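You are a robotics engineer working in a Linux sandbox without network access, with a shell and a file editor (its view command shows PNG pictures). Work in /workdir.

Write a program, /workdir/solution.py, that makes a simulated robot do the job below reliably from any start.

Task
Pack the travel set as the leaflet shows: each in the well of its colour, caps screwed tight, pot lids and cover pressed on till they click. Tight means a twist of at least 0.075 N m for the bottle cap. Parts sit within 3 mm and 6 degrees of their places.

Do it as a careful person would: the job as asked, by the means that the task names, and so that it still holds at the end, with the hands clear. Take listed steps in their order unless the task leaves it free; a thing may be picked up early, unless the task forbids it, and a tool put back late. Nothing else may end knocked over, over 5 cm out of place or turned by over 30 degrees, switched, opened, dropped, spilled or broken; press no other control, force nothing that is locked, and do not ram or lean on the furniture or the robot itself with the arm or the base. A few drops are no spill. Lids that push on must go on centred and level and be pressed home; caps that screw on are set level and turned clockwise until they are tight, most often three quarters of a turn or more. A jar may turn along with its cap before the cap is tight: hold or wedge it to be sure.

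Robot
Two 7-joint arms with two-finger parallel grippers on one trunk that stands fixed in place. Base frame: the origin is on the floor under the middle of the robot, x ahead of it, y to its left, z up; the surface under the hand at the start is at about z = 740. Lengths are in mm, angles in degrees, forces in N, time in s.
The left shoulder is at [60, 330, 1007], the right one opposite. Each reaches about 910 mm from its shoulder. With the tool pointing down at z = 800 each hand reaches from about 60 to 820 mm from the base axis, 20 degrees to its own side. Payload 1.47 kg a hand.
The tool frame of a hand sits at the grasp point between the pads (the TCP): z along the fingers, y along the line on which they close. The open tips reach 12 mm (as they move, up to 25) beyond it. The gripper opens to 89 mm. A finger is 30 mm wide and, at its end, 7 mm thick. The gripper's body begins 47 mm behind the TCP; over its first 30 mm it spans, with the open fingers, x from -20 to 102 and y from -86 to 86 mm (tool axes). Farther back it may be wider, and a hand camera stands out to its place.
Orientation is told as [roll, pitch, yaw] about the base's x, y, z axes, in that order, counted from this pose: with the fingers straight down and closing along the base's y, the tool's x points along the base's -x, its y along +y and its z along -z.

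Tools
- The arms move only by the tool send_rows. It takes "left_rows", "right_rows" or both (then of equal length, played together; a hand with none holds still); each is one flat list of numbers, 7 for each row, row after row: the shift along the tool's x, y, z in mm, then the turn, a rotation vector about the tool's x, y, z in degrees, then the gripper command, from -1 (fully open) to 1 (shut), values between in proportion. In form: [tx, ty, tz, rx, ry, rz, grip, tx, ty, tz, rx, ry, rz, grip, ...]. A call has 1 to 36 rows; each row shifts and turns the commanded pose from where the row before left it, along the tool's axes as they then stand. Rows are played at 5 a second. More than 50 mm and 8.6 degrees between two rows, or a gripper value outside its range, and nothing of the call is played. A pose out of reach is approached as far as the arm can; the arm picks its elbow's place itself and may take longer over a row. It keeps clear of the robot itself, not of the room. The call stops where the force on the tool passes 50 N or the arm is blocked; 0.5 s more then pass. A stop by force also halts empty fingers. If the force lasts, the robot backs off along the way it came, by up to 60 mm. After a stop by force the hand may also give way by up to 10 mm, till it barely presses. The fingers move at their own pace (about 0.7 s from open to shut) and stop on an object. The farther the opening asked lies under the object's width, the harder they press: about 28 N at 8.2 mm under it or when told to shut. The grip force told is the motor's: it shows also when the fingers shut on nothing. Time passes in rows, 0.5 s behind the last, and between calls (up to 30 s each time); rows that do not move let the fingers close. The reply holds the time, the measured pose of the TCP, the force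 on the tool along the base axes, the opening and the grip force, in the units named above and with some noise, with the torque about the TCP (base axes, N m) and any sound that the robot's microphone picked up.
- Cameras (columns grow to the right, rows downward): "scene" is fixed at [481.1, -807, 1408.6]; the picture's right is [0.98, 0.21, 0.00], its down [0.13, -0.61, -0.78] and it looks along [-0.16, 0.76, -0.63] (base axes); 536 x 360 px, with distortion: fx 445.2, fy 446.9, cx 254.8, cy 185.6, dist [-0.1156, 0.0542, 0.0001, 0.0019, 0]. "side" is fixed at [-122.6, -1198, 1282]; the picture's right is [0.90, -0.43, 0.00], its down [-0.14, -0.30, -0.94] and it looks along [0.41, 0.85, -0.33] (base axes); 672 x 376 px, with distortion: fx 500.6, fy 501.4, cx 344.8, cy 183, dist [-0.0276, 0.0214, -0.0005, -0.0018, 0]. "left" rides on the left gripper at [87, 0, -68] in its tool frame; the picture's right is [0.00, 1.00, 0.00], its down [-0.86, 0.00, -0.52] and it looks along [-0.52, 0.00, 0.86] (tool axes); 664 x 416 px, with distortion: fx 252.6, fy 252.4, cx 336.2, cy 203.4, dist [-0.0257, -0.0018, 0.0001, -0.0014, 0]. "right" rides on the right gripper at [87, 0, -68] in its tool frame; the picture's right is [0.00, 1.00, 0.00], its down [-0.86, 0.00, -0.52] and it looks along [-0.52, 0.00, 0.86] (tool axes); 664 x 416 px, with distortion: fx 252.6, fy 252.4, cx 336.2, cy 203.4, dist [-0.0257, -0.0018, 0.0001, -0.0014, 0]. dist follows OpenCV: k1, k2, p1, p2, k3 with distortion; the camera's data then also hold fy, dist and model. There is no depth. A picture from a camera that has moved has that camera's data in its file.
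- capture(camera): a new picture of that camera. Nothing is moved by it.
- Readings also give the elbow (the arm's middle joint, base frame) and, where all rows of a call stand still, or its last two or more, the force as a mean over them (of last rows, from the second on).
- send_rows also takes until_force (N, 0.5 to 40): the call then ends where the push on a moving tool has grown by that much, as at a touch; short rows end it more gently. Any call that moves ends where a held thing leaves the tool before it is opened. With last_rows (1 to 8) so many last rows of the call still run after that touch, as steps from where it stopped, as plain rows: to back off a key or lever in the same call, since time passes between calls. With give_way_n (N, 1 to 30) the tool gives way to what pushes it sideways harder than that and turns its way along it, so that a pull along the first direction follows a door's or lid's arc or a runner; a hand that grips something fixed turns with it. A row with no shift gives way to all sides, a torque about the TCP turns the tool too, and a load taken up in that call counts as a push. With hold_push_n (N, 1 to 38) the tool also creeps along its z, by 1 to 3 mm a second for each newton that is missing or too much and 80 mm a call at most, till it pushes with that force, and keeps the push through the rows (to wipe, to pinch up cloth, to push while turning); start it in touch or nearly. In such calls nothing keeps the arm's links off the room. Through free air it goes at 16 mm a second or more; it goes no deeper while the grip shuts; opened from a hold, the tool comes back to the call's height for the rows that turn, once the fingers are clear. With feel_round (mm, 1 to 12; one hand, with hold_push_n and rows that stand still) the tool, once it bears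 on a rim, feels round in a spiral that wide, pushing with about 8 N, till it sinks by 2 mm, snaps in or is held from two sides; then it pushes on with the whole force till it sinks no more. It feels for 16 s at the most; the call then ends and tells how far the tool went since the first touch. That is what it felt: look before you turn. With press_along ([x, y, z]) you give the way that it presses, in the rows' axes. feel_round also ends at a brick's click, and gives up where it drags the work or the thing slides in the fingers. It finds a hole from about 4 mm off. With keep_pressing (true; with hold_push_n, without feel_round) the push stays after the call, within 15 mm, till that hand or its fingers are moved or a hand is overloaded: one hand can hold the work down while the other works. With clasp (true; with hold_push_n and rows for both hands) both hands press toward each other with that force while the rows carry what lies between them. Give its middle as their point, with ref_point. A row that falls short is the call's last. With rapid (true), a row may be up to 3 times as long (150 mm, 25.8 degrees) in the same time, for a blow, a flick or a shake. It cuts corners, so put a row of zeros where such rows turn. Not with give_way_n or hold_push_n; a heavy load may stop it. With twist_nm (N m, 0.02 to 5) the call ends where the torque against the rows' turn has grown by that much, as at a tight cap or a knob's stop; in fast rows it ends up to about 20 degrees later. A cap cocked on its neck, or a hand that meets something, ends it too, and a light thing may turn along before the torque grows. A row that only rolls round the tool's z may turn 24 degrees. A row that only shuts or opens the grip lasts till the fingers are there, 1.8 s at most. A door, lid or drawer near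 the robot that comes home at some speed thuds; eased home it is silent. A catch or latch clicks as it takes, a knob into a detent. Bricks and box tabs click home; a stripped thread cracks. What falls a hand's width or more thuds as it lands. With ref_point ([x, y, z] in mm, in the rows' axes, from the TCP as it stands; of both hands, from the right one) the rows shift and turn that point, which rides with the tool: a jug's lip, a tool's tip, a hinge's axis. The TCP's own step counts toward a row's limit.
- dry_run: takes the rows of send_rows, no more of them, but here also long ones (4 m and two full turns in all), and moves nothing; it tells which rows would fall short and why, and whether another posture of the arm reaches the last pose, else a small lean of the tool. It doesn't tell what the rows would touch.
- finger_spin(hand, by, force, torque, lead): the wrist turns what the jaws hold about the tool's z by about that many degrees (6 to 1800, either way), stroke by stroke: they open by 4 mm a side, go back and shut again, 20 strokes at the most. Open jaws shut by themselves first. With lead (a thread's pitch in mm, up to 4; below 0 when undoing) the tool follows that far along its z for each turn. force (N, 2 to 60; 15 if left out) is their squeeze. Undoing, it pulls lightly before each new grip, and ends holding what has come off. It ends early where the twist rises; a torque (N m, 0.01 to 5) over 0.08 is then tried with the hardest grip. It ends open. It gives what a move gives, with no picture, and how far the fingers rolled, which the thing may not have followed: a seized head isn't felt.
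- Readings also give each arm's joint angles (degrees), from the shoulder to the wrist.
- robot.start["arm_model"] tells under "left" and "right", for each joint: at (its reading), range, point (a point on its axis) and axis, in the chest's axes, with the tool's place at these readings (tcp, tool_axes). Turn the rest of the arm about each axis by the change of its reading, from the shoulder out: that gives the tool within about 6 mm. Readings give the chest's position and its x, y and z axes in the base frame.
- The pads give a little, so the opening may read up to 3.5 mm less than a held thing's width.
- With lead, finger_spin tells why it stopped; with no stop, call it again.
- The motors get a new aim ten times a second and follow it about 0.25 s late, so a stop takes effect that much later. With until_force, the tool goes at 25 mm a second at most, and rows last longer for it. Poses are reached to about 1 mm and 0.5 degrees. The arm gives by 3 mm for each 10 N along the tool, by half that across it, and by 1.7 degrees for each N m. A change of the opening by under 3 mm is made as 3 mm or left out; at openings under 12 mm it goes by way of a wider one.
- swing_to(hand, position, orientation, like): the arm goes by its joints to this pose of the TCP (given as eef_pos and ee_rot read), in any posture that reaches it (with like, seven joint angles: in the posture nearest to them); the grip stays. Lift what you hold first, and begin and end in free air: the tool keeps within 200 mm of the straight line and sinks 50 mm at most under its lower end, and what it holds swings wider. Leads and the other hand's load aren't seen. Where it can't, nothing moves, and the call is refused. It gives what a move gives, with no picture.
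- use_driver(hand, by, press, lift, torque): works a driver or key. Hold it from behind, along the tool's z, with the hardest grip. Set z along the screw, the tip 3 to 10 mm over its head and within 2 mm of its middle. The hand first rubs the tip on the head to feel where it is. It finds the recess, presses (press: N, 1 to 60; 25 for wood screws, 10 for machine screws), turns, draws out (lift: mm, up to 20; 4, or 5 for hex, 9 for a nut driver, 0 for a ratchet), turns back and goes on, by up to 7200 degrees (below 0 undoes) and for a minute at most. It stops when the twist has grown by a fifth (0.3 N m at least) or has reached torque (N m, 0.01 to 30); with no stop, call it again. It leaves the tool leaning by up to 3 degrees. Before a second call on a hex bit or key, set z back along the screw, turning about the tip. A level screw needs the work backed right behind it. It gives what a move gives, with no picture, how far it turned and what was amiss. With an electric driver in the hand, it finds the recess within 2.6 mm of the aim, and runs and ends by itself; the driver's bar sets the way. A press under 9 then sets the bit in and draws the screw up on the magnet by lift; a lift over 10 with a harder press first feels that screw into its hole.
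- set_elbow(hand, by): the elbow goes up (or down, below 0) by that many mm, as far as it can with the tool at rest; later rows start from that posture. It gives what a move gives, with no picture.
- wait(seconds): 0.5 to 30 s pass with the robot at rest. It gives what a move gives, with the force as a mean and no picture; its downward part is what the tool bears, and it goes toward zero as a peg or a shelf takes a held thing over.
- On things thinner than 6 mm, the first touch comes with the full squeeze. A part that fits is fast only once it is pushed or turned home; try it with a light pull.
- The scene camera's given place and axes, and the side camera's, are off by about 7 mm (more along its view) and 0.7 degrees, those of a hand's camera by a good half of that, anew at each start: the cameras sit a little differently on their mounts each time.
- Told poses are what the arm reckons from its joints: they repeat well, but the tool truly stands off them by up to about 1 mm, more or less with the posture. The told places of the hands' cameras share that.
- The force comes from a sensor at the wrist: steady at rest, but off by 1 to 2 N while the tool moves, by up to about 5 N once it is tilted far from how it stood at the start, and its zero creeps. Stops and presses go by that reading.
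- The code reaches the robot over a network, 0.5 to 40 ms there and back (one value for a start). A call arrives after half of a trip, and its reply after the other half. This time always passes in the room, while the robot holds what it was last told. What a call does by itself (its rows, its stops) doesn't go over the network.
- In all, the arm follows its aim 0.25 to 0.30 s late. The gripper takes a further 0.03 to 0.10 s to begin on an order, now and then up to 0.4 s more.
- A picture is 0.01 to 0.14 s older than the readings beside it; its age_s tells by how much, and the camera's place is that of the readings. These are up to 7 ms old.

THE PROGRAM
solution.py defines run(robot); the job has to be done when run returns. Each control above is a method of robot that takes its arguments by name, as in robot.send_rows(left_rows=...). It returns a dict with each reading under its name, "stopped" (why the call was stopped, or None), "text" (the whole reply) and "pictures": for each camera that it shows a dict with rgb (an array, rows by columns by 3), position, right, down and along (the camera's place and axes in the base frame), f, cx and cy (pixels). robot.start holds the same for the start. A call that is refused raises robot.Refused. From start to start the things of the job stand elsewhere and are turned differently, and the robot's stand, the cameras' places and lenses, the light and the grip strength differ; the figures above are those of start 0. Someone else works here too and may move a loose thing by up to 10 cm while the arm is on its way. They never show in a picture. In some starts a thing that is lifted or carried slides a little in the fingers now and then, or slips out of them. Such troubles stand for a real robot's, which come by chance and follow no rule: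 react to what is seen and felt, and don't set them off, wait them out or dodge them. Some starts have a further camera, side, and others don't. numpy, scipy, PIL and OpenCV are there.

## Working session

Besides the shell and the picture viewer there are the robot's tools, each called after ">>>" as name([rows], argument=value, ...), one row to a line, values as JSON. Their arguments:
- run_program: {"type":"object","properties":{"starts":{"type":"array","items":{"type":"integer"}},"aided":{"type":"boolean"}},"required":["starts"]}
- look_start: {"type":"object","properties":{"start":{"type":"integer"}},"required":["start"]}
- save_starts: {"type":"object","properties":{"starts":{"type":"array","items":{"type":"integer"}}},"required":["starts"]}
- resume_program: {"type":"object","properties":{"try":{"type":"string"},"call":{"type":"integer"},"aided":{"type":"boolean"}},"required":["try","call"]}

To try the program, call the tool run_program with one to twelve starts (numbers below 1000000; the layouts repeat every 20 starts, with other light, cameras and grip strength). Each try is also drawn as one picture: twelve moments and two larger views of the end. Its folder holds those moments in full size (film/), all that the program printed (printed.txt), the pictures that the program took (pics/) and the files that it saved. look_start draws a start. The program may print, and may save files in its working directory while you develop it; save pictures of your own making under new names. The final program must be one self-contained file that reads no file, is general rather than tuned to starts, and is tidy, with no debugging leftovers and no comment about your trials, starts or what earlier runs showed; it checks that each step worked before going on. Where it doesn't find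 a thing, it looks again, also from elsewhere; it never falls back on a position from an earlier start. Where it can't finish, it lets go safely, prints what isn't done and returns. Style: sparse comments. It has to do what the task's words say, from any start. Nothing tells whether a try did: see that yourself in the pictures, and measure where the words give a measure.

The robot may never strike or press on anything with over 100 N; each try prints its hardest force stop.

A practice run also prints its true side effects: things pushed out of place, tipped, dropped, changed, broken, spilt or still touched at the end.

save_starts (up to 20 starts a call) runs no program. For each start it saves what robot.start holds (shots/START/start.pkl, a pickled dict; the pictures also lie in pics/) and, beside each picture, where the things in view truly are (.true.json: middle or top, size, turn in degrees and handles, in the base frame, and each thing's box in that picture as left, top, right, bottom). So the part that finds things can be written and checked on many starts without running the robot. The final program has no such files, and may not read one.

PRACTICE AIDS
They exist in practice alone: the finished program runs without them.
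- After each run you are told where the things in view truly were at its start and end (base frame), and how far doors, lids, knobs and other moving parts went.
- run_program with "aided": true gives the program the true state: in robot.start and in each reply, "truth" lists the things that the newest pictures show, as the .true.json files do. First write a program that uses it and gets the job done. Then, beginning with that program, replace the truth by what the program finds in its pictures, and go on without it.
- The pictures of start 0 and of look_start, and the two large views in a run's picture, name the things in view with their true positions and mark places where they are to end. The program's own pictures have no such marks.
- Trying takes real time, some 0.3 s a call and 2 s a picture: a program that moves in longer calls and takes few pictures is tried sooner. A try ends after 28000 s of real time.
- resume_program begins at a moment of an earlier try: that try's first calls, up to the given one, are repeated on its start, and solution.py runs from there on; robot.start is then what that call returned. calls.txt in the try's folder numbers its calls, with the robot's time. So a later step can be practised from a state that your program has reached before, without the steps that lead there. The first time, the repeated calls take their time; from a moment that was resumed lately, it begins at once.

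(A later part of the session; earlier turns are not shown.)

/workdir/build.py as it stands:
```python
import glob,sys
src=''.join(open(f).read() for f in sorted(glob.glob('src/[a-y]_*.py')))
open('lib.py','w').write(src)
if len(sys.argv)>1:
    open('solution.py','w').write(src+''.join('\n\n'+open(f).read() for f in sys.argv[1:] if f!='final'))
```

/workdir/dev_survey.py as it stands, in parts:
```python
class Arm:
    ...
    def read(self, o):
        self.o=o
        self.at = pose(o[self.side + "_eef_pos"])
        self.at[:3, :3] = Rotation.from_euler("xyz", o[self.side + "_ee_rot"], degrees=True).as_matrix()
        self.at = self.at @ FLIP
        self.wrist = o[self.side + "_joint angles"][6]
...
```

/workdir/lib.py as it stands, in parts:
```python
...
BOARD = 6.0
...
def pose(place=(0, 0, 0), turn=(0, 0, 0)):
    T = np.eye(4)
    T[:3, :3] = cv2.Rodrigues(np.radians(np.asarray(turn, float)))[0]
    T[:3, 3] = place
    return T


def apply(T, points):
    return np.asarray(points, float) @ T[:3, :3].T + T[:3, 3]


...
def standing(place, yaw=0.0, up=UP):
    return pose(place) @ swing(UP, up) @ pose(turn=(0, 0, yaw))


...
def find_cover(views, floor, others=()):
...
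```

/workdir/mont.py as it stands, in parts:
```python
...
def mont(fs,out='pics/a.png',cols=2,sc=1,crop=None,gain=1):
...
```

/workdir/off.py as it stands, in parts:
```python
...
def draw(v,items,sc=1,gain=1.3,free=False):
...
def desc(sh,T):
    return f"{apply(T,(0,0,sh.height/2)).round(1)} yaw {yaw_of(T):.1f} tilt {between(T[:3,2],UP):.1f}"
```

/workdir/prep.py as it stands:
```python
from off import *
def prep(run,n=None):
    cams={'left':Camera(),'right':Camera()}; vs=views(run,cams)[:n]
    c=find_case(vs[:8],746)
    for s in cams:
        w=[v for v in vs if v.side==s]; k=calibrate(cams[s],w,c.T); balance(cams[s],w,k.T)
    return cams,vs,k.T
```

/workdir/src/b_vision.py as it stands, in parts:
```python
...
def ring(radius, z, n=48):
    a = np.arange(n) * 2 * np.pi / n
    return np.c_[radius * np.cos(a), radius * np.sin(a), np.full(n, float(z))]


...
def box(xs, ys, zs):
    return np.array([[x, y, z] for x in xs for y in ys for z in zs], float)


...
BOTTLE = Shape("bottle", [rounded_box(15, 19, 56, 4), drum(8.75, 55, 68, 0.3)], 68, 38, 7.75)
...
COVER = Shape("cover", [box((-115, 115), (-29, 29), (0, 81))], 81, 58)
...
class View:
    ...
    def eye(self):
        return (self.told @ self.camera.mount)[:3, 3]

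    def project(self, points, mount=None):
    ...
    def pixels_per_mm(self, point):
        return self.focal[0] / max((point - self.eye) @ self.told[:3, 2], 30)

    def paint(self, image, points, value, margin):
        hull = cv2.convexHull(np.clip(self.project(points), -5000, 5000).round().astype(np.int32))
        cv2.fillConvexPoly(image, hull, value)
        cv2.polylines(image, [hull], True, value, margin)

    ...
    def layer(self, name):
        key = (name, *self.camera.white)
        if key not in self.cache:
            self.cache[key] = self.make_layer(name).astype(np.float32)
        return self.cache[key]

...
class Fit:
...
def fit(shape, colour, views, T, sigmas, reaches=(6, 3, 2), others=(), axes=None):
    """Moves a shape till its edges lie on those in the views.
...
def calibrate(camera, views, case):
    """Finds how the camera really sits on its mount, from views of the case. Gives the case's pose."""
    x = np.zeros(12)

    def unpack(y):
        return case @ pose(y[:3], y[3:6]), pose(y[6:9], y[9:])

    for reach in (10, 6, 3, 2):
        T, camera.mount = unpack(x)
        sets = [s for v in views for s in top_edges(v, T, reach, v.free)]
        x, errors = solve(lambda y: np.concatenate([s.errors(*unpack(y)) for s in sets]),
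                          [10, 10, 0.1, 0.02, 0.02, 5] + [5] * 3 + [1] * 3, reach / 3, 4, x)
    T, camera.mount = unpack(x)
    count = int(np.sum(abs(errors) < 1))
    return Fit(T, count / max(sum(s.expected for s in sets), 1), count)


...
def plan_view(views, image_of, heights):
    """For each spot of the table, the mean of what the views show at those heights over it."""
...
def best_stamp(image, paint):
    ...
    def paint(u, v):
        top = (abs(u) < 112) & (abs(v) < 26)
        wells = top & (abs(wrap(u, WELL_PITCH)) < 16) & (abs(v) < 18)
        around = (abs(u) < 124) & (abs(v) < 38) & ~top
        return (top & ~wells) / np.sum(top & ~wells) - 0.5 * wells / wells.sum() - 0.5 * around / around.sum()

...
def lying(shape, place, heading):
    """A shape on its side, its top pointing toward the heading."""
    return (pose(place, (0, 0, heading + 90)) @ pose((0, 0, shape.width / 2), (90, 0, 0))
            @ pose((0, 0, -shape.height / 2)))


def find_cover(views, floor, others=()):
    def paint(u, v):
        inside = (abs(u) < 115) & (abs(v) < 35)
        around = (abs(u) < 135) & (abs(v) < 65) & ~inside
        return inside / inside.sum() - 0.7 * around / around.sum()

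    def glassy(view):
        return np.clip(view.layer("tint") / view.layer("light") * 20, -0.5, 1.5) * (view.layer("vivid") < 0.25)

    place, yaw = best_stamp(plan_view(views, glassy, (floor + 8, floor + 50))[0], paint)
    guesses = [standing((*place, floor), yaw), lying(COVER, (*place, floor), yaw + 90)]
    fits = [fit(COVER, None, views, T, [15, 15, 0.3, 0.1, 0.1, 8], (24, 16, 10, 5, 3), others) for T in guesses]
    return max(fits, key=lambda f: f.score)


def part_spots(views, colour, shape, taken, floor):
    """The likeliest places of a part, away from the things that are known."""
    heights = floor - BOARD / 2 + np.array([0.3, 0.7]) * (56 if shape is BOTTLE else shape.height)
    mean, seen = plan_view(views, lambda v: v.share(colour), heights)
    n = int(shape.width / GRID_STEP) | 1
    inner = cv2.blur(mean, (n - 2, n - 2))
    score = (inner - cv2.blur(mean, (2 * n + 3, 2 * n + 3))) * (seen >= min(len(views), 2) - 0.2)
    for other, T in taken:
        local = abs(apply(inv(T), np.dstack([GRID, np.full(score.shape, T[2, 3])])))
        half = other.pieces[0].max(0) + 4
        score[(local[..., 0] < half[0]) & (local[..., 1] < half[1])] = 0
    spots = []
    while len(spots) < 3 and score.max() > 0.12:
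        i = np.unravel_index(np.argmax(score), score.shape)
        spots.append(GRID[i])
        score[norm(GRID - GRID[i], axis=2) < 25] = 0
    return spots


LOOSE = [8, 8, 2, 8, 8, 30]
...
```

View /workdir/pics/a.png

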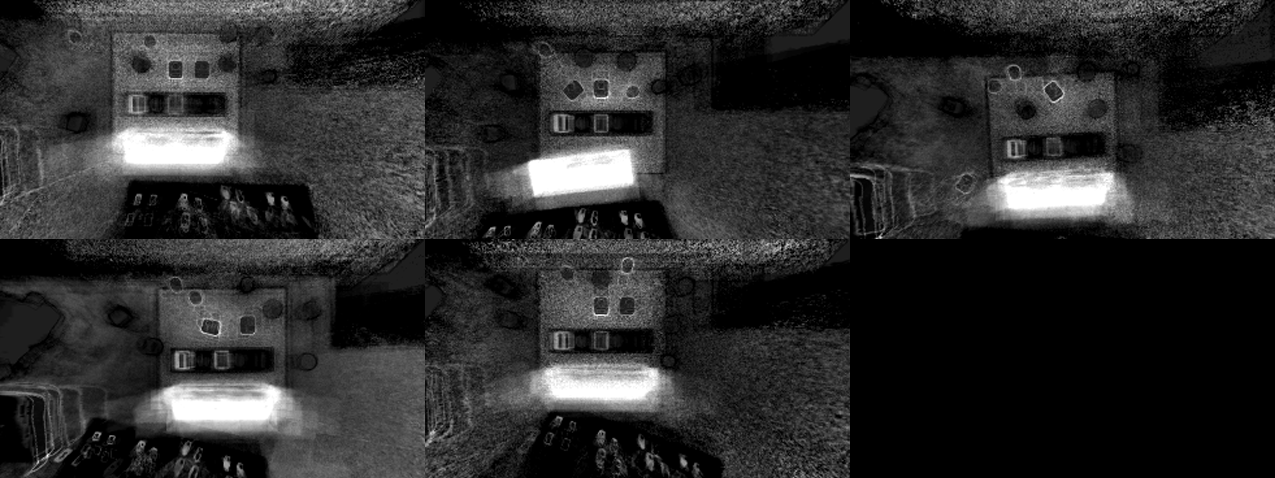

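```bash
cd /workdir && python - <<'E'
p='src/b_vision.py'; s=open(p).read()
a=s.index('    place, yaw = best_stamp(plan_view(views, glassy'); b=s.index('def part_spots')
s=s[:a]+'''    maps = [cv2.resize((glassy(v) - 0.6) * v.free * (v.layer("vivid") < 0.25), None, fx=0.25, fy=0.25,
                       interpolation=cv2.INTER_AREA).astype(np.float32) for v in views]

    def overlap(T):
        total = 0.0
        for view, image in zip(views, maps):
            mask = np.zeros(image.shape, np.uint8)
            corners = np.clip(view.project(apply(T, COVER.pieces[0])), -4000, 4000) * 4 - 6
            cv2.fillConvexPoly(mask, cv2.convexHull(corners.astype(np.int32)), 1, shift=4)
            total += float(np.sum(image * mask)) / view.pixels_per_mm(T[:3, 3]) ** 2
        return total

    def climb(T):
        for size in (16, 8, 4):
            for _ in range(8):
                moves = [np.eye(4)] + [pose(d[:3] * size, (0, 0, d[3] * size / 3))
                                       for d in np.vstack([np.eye(4), -np.eye(4)]) if not d[2]]
                about = pose(apply(T, (0, 0, COVER.height / 2)))
                best = max((about @ move @ inv(about) @ T for move in moves), key=overlap)
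                if np.allclose(best, T):
                    break
                T = best
        return T

    place, yaw = best_stamp(plan_view(views, glassy, (floor + 8, floor + 50))[0], paint)
    guesses = [standing((*place, floor), yaw), lying(COVER, (*place, floor), yaw + 90)]
    fits = [fit(COVER, None, views, climb(T), [15, 15, 0.5, 0.1, 0.1, 8], (12, 8, 5, 3), others) for T in guesses]
    return max(fits, key=lambda f: f.score)


'''+s[b:]
a=s.index('LOOSE = ')
s=s[:a]+'''LOOSE = [8, 8, 2, 25, 25, 30]


def settle(shape, colour, views, T, others=()):
    """Fits a part that may lean, as on the board's edge."""
    best = fit(shape, colour, views, T, LOOSE, (5, 4, 3, 2), others)
    if 0.3 < best.score < 0.85 and shape is not BOTTLE:
        about = pose(apply(best.T, (0, 0, shape.height / 2)))
        leaning = [about @ pose(turn=turn) @ inv(about) @ best.T for turn in ring(18, 0, 4)]
        best = max([best] + [fit(shape, colour, views, L, LOOSE, (5, 4, 3, 2), others) for L in leaning],
                   key=lambda f: f.score)
    return best


def find_part(views, shape, colour, taken, floor):
    best = Fit(np.eye(4), 0.0, 0)
    for spot in part_spots(views, colour, shape, taken, floor):
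        guesses = [standing((*spot, floor - BOARD / 2), yaw) for yaw in ((0, 45, 90, 135) if shape is BOTTLE else (0,))]
        rough = max((fit(shape, colour, views, T, [8, 8, 2, 0.3, 0.3, 30], (7, 5, 3)) for T in guesses),
                    key=lambda f: f.score)
        best = max(best, settle(shape, colour, views, rough.T), key=lambda f: f.score)
        if best.score > 0.75:
            break
    return best
'''
s=s.replace("[10, 10, 0.1, 0.02, 0.02, 5] + [5] * 3 + [1] * 3","[10, 10, 0.1, 0.02, 0.02, 5, 5, 5, 8, 1, 1, 1]")
open(p,'w').write(s)
E
python build.py; python v1.py 011_start0 011_start2 012_start5 012_start8 012_start9 012_start10 012_start13 012_start17 | awk '{ if ($0 ~ /cover/) print; else if ($0 ~ /err/ && $0 !~ /case|left|right/) { s=$(NF-2); if (s<0.86 || $0 ~ /\/[1-9]/) print } }'
```

```text
cover err [ 0.8  0.1 -0.5] yaw -0.4 tilt 0.4/0 0.81 2.1
pink bottle err [ 0.4 -0.4  1.1] yaw -1.0 tilt 1.0/0 0.8 656 3.1
cover err [ 0.1  1.6 -1.1] yaw -0.2 tilt 89.8/90 0.86 1.8
cover err [-6.6 -7.5 13.4] yaw 0.1 tilt 0.2/90 0.61 1.7
cover err [-0.   0.6 -1.6] yaw -0.4 tilt 90.0/90 0.9 1.6
cover err [ 0.8 -0.3 -1. ] yaw 0.0 tilt 0.2/0 0.77 1.6
purple pot err [ 0.3 -0.1 -0.1] yaw 0.0 tilt 15.7/20 0.8 532 7.5
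cover err [ 0.8 -0.4 -1.1] yaw 0.0 tilt 0.1/0 0.79 1.7
yellow pot err [-0.3 -1.   0.4] yaw 0.0 tilt 3.3/0 0.81 541 4.9
blue bottle err [-0.1 -0.5  0.9] yaw -3.4 tilt 1.0/0 0.8 571 5.9
green cap err [ 0.6 -0.6  0.6] yaw 0.0 tilt 19.6/22 0.93 450 8.9
cover err [ 1.3  0.5 -0.7] yaw 0.4 tilt 0.2/0 0.83 1.6
pink cap err [1.5 0.7 0.1] yaw 0.0 tilt 27.3/29 1.0 447 2.6
blue cap err [ 1.5  0.1 -0.5] yaw 0.0 tilt 21.9/24 0.97 402 5.5
purple pot err [ 0.8 -0.2 -0.9] yaw 0.0 tilt 12.1/15 0.84 546 7.5
cover err [ 1.   0.  -0.8] yaw -0.0 tilt 0.4/0 0.86 1.6
pink cap err [ 0.5 -1.3 -0.1] yaw 0.0 tilt 20.1/23 0.98 348 2.6
yellow pot err [ 0.5  0.3 -0.9] yaw 0.0 tilt 9.6/12 0.82 549 4.8
green cap err [ 1.6  0.  -0. ] yaw 0.0 tilt 23.4/25 0.99 417 8.7
```

```bash
cd /workdir && cat > v2.py <<'E'
from prep import *
import lib
cams,vs,case=prep('012_start5')
of=lib.fit
def ff(*a,**k):
    f=of(*a,**k); print(desc(COVER,a[3]),'->',desc(COVER,f.T),f.score); return f
lib.fit=ff
lib.find_cover(vs,746)
T=lying(COVER,(565,-161,746),7)
f=ff(COVER,None,vs,T,[15, 15, 0.5, 0.1, 0.1, 8], (12, 8, 5, 3))
mont([draw(vs[i],[(COVER,f.T)]) for i in (1,4,5,7,8,9)])
E
python v2.py
```

```text
[ 558.  -164.   786.5] yaw -82.7 tilt 0.0 -> [ 558.4 -168.5  788.4] yaw -82.9 tilt 0.2 0.6080432172869148
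[ 566. -164.  775.] yaw 98.7 tilt 90.0 -> [ 566.8 -160.9  772.6] yaw 96.5 tilt 89.8 0.551440329218107
[ 565. -161.  775.] yaw 97.0 tilt 90.0 -> [ 566.9 -160.9  772.5] yaw 96.5 tilt 89.8 0.5485008818342152
```

View /workdir/pics/a.png

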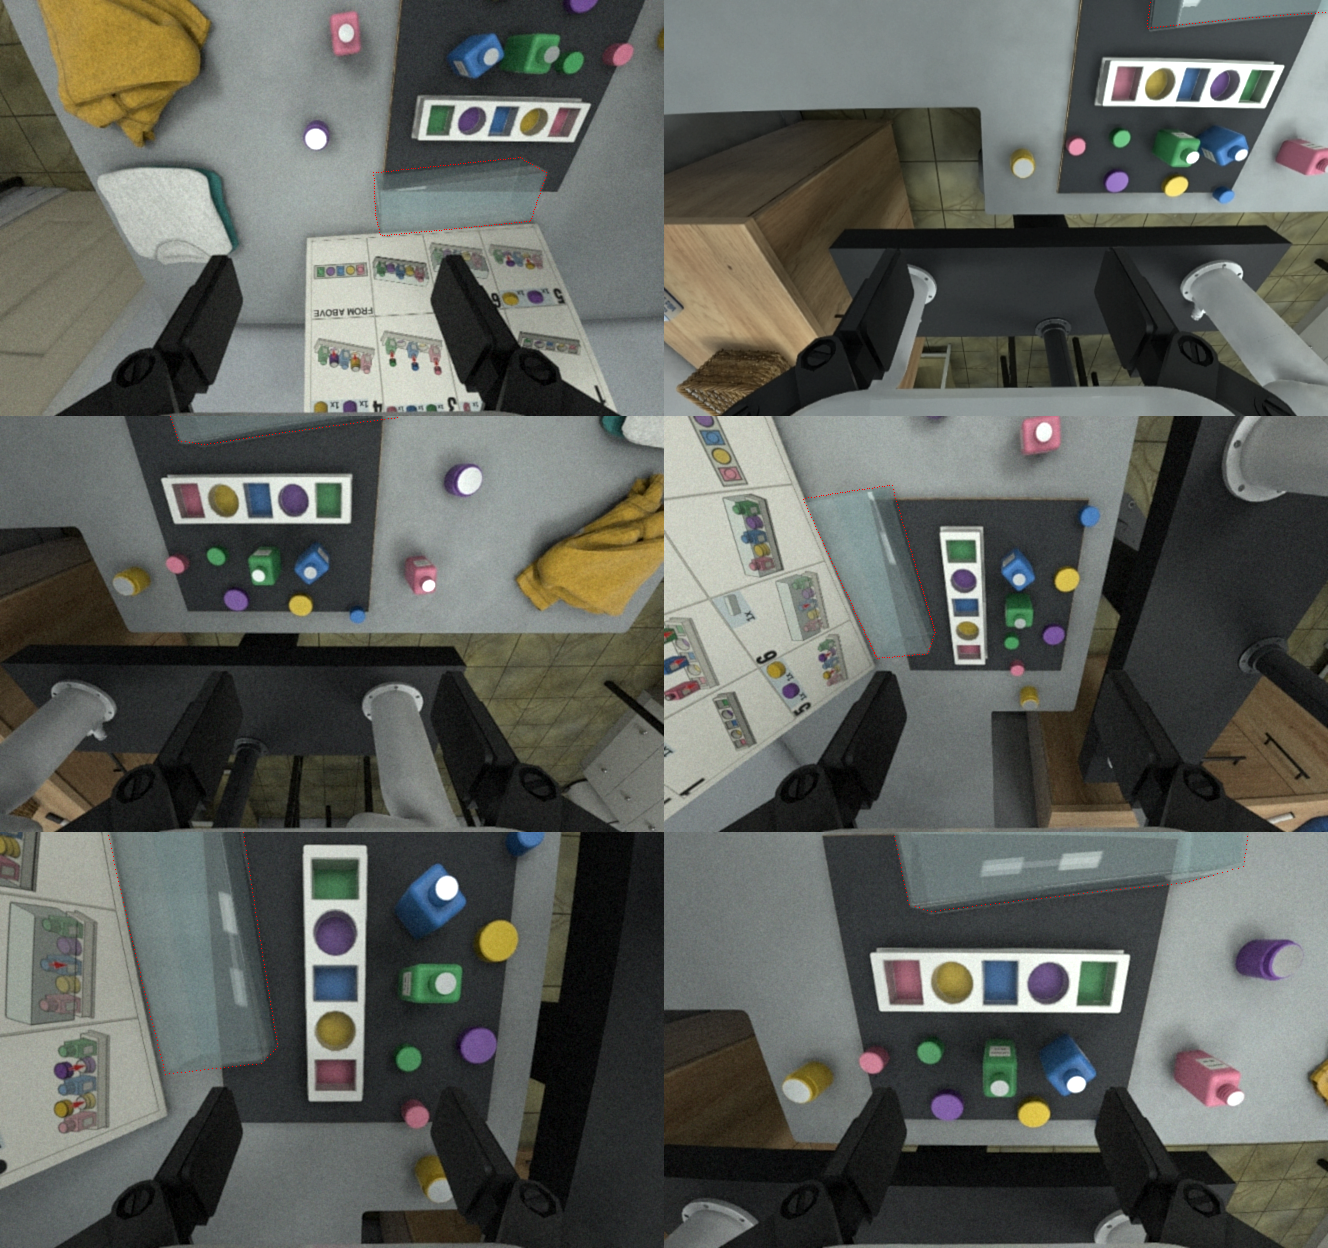

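```bash
cd /workdir && cat > v2.py <<'E'
from prep import *
for run,c,y in (('012_start5',(565,-161),7),('012_start8',(562,-33),1),('011_start2',(497,80),-6)):
    cams,vs,case=prep(run)
    T=lying(COVER,(*c,746),y)  # top points toward +x
    print(run)
    for v in vs:
        o=[]
        def reg(P):
            m=np.zeros(v.free.shape,np.uint8); v.paint(m,apply(T,P),1,1); return m>0
        rim=reg(box((-105,105),(-24,24),(0,))); top=reg(box((-105,105),(-24,24),(81,)))
        a=reg(box((-105,105),(29,),(5,76))); b=reg(box((-105,105),(-29,),(5,76)))
        for m in (rim&~top,a&b,top&~rim):
            m=m&(v.free>0)&(v.layer('vivid')<.25)
            o.append(f"{np.median(v.layer('tint')[m]):5.1f} {np.median(v.layer('light')[m]):4.0f} ({m.sum():5d})" if m.sum()>150 else ' '*18)
        print('  ',v.name[:5],' | '.join(o), (v.eye[0]-c[0]).round())
E
python v2.py
```

```text
012_start5
   000_l   4.0   64 ( 2071) |   8.6  107 ( 2516) |   5.3  109 ( 2317) -202.0
   000_r   4.3   74 ( 2323) |   9.2  121 ( 2475) |   6.2  119 ( 2441) -188.0
   003_l                    |                    |                    -148.0
   004_r   4.2   66 ( 2111) |   8.3  116 ( 5621) |   7.0  118 ( 3325) -151.0
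   006_l   1.6   63 (  410) |   5.8  102 ( 1706) |                    -77.0
   007_r   2.5   59 ( 1396) |   5.3   95 (  669) |                    -77.0
   010_l   4.0   73 (  532) |   8.0  116 ( 1263) |   6.3  109 (  201) -168.0
   011_r   4.2   72 ( 2259) |   9.2  121 ( 4004) |   6.6  121 ( 3264) -164.0
   014_r   3.6   61 ( 3652) |   7.6  106 (11266) |   5.9  108 ( 8171) -111.0
   017_r   3.1   69 ( 2532) |   5.9  103 (11517) |                    -75.0
   019_r   4.2   73 ( 3751) |   8.1  122 ( 8149) |   6.9  127 ( 7549) -113.0
   022_r   3.8   72 ( 2318) |   8.1  118 ( 4785) |   5.6  123 ( 6179) -114.0
   026_l   4.4   77 ( 3398) |   7.8  129 ( 7874) |   6.9  128 ( 7333) -116.0
   028_l   3.7   73 ( 2466) |   6.0  108 (10593) |                    -76.0
   031_l   4.5   78 ( 3396) |  10.4  134 (11125) |   7.2  133 ( 7466) -110.0
   033_l   4.5   77 ( 6223) |  10.2  126 ( 7780) |   5.8  123 (11798) -113.0
012_start8
   000_l   1.7   69 ( 2145) |   9.1  111 ( 1568) |  10.2  106 ( 1899) -266.0
   000_r   2.8   89 ( 1499) |  10.5  135 ( 1928) |  11.9  137 ( 1687) -186.0
   003_l   2.4   68 (  897) |   7.4  127 ( 2224) |  10.8  112 ( 1269) -148.0
   004_r   3.1   95 (  765) |   8.8  173 ( 1744) |  12.0  156 (  885) -146.0
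   006_l   2.5   69 ( 1124) |   6.4   93 ( 1609) |                    -76.0
   007_r   2.5  104 ( 1290) |   7.0  128 ( 1698) |                    -73.0
   010_l   2.9   72 ( 1145) |   8.0  118 ( 2292) |  11.3  118 ( 1485) -163.0
   011_r   2.7   83 ( 1218) |   9.9  126 ( 2094) |  11.5  131 ( 1305) -164.0
   014_r   2.6   90 ( 4140) |   8.7  148 ( 8792) |  12.0  146 ( 7440) -112.0
   017_r   2.5   92 ( 2749) |   7.1  122 (12434) |                    -72.0
   019_r   2.6   91 ( 4098) |   8.7  142 (11295) |  12.0  147 ( 8177) -108.0
   022_r   2.7   89 ( 5268) |   9.3  151 ( 9329) |  12.0  146 (10711) -108.0
   026_l   2.4   70 ( 4112) |   7.5  109 (11168) |  11.1  116 ( 8164) -109.0
   028_l   2.3   72 ( 2856) |   6.3   95 (12119) |                    -73.0
   031_l   2.3   72 ( 4150) |   7.2  120 ( 9130) |  11.2  117 ( 7563) -109.0
   033_l   2.3   73 ( 4031) |  10.3  117 ( 5035) |  10.6  114 ( 7903) -109.0
011_start2
   000_l   1.1   71 ( 1993) |   6.0   97 ( 4044) |  10.1  113 ( 2527) -114.0
   000_r   2.3   82 ( 1657) |   6.2  105 ( 4752) |  10.1  119 ( 2312) -131.0
   004_l   2.0   75 ( 2902) |   8.4  127 ( 2665) |  11.1  121 ( 2989) -214.0
   005_r   2.4   81 ( 2631) |   7.0  109 ( 2917) |  10.5  124 ( 2880) -217.0
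   008_l   2.0   76 ( 1084) |   5.9  103 ( 4033) |  11.1  120 ( 1859) -118.0
   009_r                    |                    |                    -119.0
   011_l   2.1   68 (  643) |   5.1   94 ( 6015) |                    -47.0
   012_r   3.9   93 (  729) |   6.2  106 ( 6121) |                    -46.0
   015_l   2.0   74 ( 1417) |   6.0  100 ( 3041) |  10.1  115 ( 2225) -133.0
   016_r   2.6   83 (  574) |   6.8  110 ( 2208) |  10.1  121 (  940) -134.0
   019_r   1.6   80 ( 2889) |   6.3  106 (10173) |  11.0  124 ( 6168) -94.0
   022_r   4.0   87 (10796) |   5.5   96 (20378) |                    52.0
   024_r   1.5   79 ( 2899) |   6.2  106 (12055) |  10.8  121 ( 7085) -94.0
   027_r   1.9   70 ( 5671) |   6.6  114 ( 8785) |   9.7  113 (11943) -94.0
   031_l   1.9   78 ( 2810) |   6.0  103 (12333) |  11.1  120 ( 6987) -94.0
   033_l   3.9   92 (11086) |   5.9  101 (20895) |                    50.0
   036_l   2.0   77 ( 2925) |   6.0  102 (10091) |  11.1  121 ( 6338) -93.0
   038_l   2.0   76 ( 1565) |   6.0  101 ( 4690) |  10.0  115 ( 5632) -94.0
```

```bash
cd /workdir
sed -n '/^def run/,$p' runs/008_start0/solution.py | cut -c1-220; cut -c1-170 runs/008_start0/printed.txt | tail -32
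```

```text
def run(robot):
    R=H(robot,'right'); R.g=1
    def turn(a,n,dz=0,q=0,**k):
        R.upd(robot.send_rows(right_rows=[0,0,dz,0,0,a,R.g]*n,**k)); R.sync(); o=R.o
        if not q: print(a,n,o['right_eef_pos'],o['right_ee_rot'][2],o['right_contact_force'],o['right_moment'],(o['stopped'] or '')[:60],[l for l in o['text'].split('\n') if 'sound' in l or 'crack' in l])
    def relax():
        for i in range(4):
            f=R.o['right_contact_force'][2]
            if f<1.5: break
            turn(0,2,-f*.2,q=1)
    R.grip(33); turn(0,2,-1.5,q=1); R.grip(0)
    for s in range(3):
        turn(0,2,hold_push_n=10,q=1)
        turn(20,10,hold_push_n=10,twist_nm=0.06)
        relax(); R.grip(34); turn(-20,10,q=1); R.grip(0)
    n=0
    for i in range(26):
        turn(4,2,hold_push_n=11)
        n+= R.o['right_moment'][2]>.13
        if n>2: break
    turn(0,3,hold_push_n=11)
    relax(); turn(0,3)
    R.grip(36); R.go(R.p+[0,0,50]); R.pic()
20 10 [409.5, -201.0, 843.0] 69.8 [-1.6, -1.6, 8.8] [-0.07, 0.14, 0.0]  []
20 10 [410.2, -200.4, 841.5] 69.7 [-0.2, 0.6, 8.5] [-0.05, 0.14, 0.0]  []
20 10 [409.6, -200.8, 839.5] 69.9 [-2.3, -1.5, 10.8] [-0.06, 0.14, 0.01]  []
4 2 [409.5, -201.5, 839.1] -98.1 [-3.2, -2.4, 14.4] [-0.05, 0.15, 0.01]  []
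4 2 [409.8, -201.2, 839.1] -106.2 [-1.6, -1.9, 10.2] [-0.06, 0.06, 0.01]  []
4 2 [409.7, -201.2, 839.0] -114.1 [-0.6, -1.2, 9.7] [-0.03, 0.0, 0.0]  []
4 2 [409.7, -201.0, 839.0] -122.3 [-0.5, -1.5, 9.7] [-0.05, 0.0, 0.0]  []
4 2 [409.9, -201.0, 838.8] -130.0 [-1.6, -0.7, 11.6] [0.05, 0.04, 0.01]  []
4 2 [410.2, -200.9, 839.0] -138.0 [-1.3, -1.5, 11.8] [-0.03, 0.05, 0.01]  []
4 2 [410.1, -200.5, 838.9] -146.1 [-1.6, -1.0, 11.6] [0.03, 0.01, 0.0]  []
4 2 [410.2, -200.8, 838.8] -154.1 [-1.0, -0.4, 11.1] [0.05, 0.11, 0.01]  []
4 2 [410.4, -200.6, 838.8] -162.0 [-2.5, 0.7, 12.3] [0.11, 0.05, 0.0]  []
4 2 [410.5, -200.7, 838.7] -170.1 [-1.9, 0.0, 11.9] [-0.04, -0.01, 0.02]  []
4 2 [410.4, -200.6, 838.6] -178.1 [-2.0, -0.2, 12.0] [0.0, 0.04, 0.01]  []
4 2 [410.7, -200.6, 838.6] 173.9 [-1.7, 0.5, 11.5] [-0.03, 0.02, 0.03]  []
4 2 [410.6, -200.5, 838.6] 166.0 [-1.3, 0.5, 11.8] [-0.08, 0.06, 0.07]  []
4 2 [410.3, -200.2, 838.3] 157.9 [-1.3, -0.5, 12.2] [-0.03, 0.09, 0.06]  []
4 2 [410.6, -200.1, 838.3] 150.1 [-1.0, 0.5, 10.0] [-0.02, 0.06, 0.14]  []
4 2 [411.5, -200.4, 838.4] 141.9 [1.1, -1.3, 10.5] [-0.08, -0.01, 0.14]  []
4 2 [411.3, -200.2, 838.4] 134.1 [1.6, -0.3, 9.3] [-0.04, -0.02, 0.19]  []
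0 3 [411.3, -200.2, 838.4] 134.1 [0.2, 0.0, 10.5] [-0.04, 0.03, 0.17]  []
0 3 [408.5, -200.9, 838.4] 133.6 [-0.2, -0.1, 0.7] [-0.02, 0.02, -0.01]  []
```

```bash
cd /workdir && sed -n '/^def run/,$p' runs/009_start0/solution.py | cut -c1-240; cut -c1-190 runs/009_start0/printed.txt | tail -22
```

```text
def run(robot):
    L=H(robot,'left'); R=H(robot,'right')
    L.go([330,400,1000])
    Q=ori(0,0,-90.35)
    def well(i): return np.array([409-0.26*i,-116-42.8*i])
    def at(xy,z): return [xy[0],xy[1],z]
    def creep(n,d):
        for i in range(n):
            R.go(R.cp-[0,0,d],still=2); R.show('  c')
            if R.o['right_contact_force'][2]>33: break
    R.go([380,-116,950],Q)
    p=[316,-196]; R.go(at(p,890)); R.grip(52); R.fine(at(p,746+20+24.1)); R.grip(0); R.show('pot'); R.pic()
    w=well(1); R.go(at(p,890),still=2); R.go(at(w,890)); R.fine(at(w,770+44+5)); R.show('over'); R.pic()
    R.go(at(w,785),step=3,until_force=6); R.show('in'); R.pic()
    R.grip(46); R.go(at(w,880))
    p=[243,8]; R.go(at(p,880)); R.grip(52); R.fine(at(p,746+2+24.1)); R.grip(0); R.show('lid'); R.pic()
    R.go(at(p,880),still=2); R.go(at(w,880)); R.fine(at(w,752+35+26+5)); R.show('over'); R.pic()
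    R.go(at(w,795),step=1.5,until_force=3); R.show('on'); R.pic()
    creep(3,2); R.go(R.cp+[0,0,5])
    R.grip(46); R.go(at(w,840)); R.pic(); R.grip(12); R.go(at(w,800),step=2,until_force=3); R.show('press2');R.pic()
    creep(9,2)
    R.go(at(w,900)); R.pic()
    p=[496,-116.5]; R.grip(78); R.go(at(p,900)); R.fine(at(p,827-25+21.2)); R.grip(0); R.show('cover'); R.pic()
    R.go(at(p,920),still=2); R.show('lift'); R.pic(); w=well(0); R.go(at(w,920)); R.fine(at(w,823+24+5)); R.show('over'); R.pic()
    R.go(at(w,815),step=2,until_force=3); R.show('on'); R.pic()
    creep(3,2); R.go(R.cp+[0,0,5])
    R.grip(75); R.go(at(w,880)); R.pic(); R.grip(20); R.go(at(w,840),step=2,until_force=3); R.show('press2'); creep(9,2); R.go(at(w,950)); R.pic()
  c [410.0, -157.8, 816.6] [0.2, 0.1, -90.4] F [-4.2, -3.8, 20.7] M [-0.15, 0.22, 0.0] w 12.8 0.7 t 56.4  ['heard: snap']
  c [411.9, -157.0, 816.3] [0.0, 0.1, -90.4] F [-3.2, -2.6, 21.7] M [-0.11, 0.29, 0.0] w 11.5 0.0 t 58.2  
  c [412.1, -156.9, 816.2] [0.0, 0.1, -90.4] F [-3.8, -3.0, 26.0] M [-0.17, 0.3, 0.0] w 11.5 0.2 t 59.3  
  c [412.7, -156.8, 816.0] [0.0, 0.1, -90.4] F [-4.7, -3.9, 30.4] M [-0.17, 0.41, 0.01] w 12.0 0.1 t 60.5  
  c [413.0, -156.6, 815.9] [0.0, 0.2, -90.4] F [-5.3, -4.5, 34.8] M [-0.19, 0.45, 0.01] w 12.0 0.6 t 61.6  
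cover [496.0, -116.5, 822.4] [-0.1, -0.1, -90.3] F [-0.3, -0.1, 0.9] M [-0.1, 0.01, -0.05] w 58.0 27.7 t 70.0  
lift [496.1, -116.3, 919.3] [-0.1, -0.1, -90.3] F [0.3, -0.2, -0.6] M [0.03, 0.05, -0.01] w 58.0 28.5 t 71.6  
over [409.0, -115.4, 851.8] [-0.1, -0.1, -90.3] F [0.3, 0.0, -0.5] M [0.0, 0.04, -0.01] w 58.0 27.1 t 76.6  
on [409.7, -115.2, 846.6] [0.0, -0.1, -90.3] F [-0.4, -0.2, 0.6] M [0.03, -0.06, -0.02] w 58.0 28.0 t 78.2 stopped in row 5 (right hand): the force on the tool changed by as much as was aske
  c [410.0, -115.0, 846.5] [0.0, -0.1, -90.3] F [-1.4, -1.0, 4.5] M [-0.03, -0.05, -0.01] w 58.0 26.9 t 79.4  
  c [410.0, -114.7, 846.3] [0.3, -0.1, -90.4] F [-1.5, -1.8, 8.6] M [-0.09, -0.09, -0.01] w 58.0 28.2 t 80.5  
  c [409.9, -114.5, 846.3] [0.3, -0.1, -90.4] F [-2.6, -1.1, 10.7] M [-0.1, -0.08, -0.04] w 58.0 27.9 t 81.7  
press2 [408.6, -116.0, 870.9] [0.2, -0.1, -90.2] F [0.0, 0.0, 1.2] M [0.02, 0.01, 0.0] w 20.0 0.2 t 87.0 stopped in row 6 (right hand): the force on the tool changed by as much as was asked;
  c [409.0, -115.9, 870.5] [0.3, -0.1, -90.3] F [-0.6, -0.8, 3.7] M [-0.01, 0.01, 0.0] w 19.5 0.0 t 88.2  
  c [409.7, -115.9, 870.0] [0.5, 0.0, -90.3] F [-0.1, -1.2, 5.7] M [-0.03, -0.06, 0.0] w 20.0 0.0 t 89.3  
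  c [410.8, -115.7, 869.0] [0.7, 0.1, -90.3] F [1.9, -1.0, 6.9] M [-0.02, -0.12, -0.01] w 20.5 1.2 t 90.5  
  c [411.6, -115.5, 868.3] [0.9, 0.1, -90.4] F [1.7, -1.7, 9.6] M [-0.04, -0.18, -0.01] w 20.5 0.6 t 91.6  
  c [412.2, -115.4, 867.5] [1.0, 0.2, -90.4] F [2.9, -1.7, 10.7] M [-0.05, -0.18, 0.02] w 20.5 1.3 t 92.7  
  c [412.9, -115.3, 866.3] [1.2, 0.2, -90.4] F [2.9, -1.8, 12.3] M [-0.11, -0.26, -0.01] w 20.5 1.3 t 93.9  
  c [408.6, -115.8, 858.4] [0.2, 0.0, -90.2] F [-0.3, -0.1, 3.8] M [0.04, 0.03, -0.01] w 20.0 0.1 t 95.0  ['heard: snap']
  c [409.0, -115.8, 858.4] [0.1, 0.0, -90.2] F [-2.1, -0.3, 7.0] M [0.03, 0.11, -0.01] w 20.0 0.7 t 96.2  
  c [409.1, -115.8, 858.3] [0.2, 0.1, -90.2] F [-2.1, -0.8, 10.8] M [-0.05, 0.15, 0.0] w 20.0 0.5 t 97.3  
```

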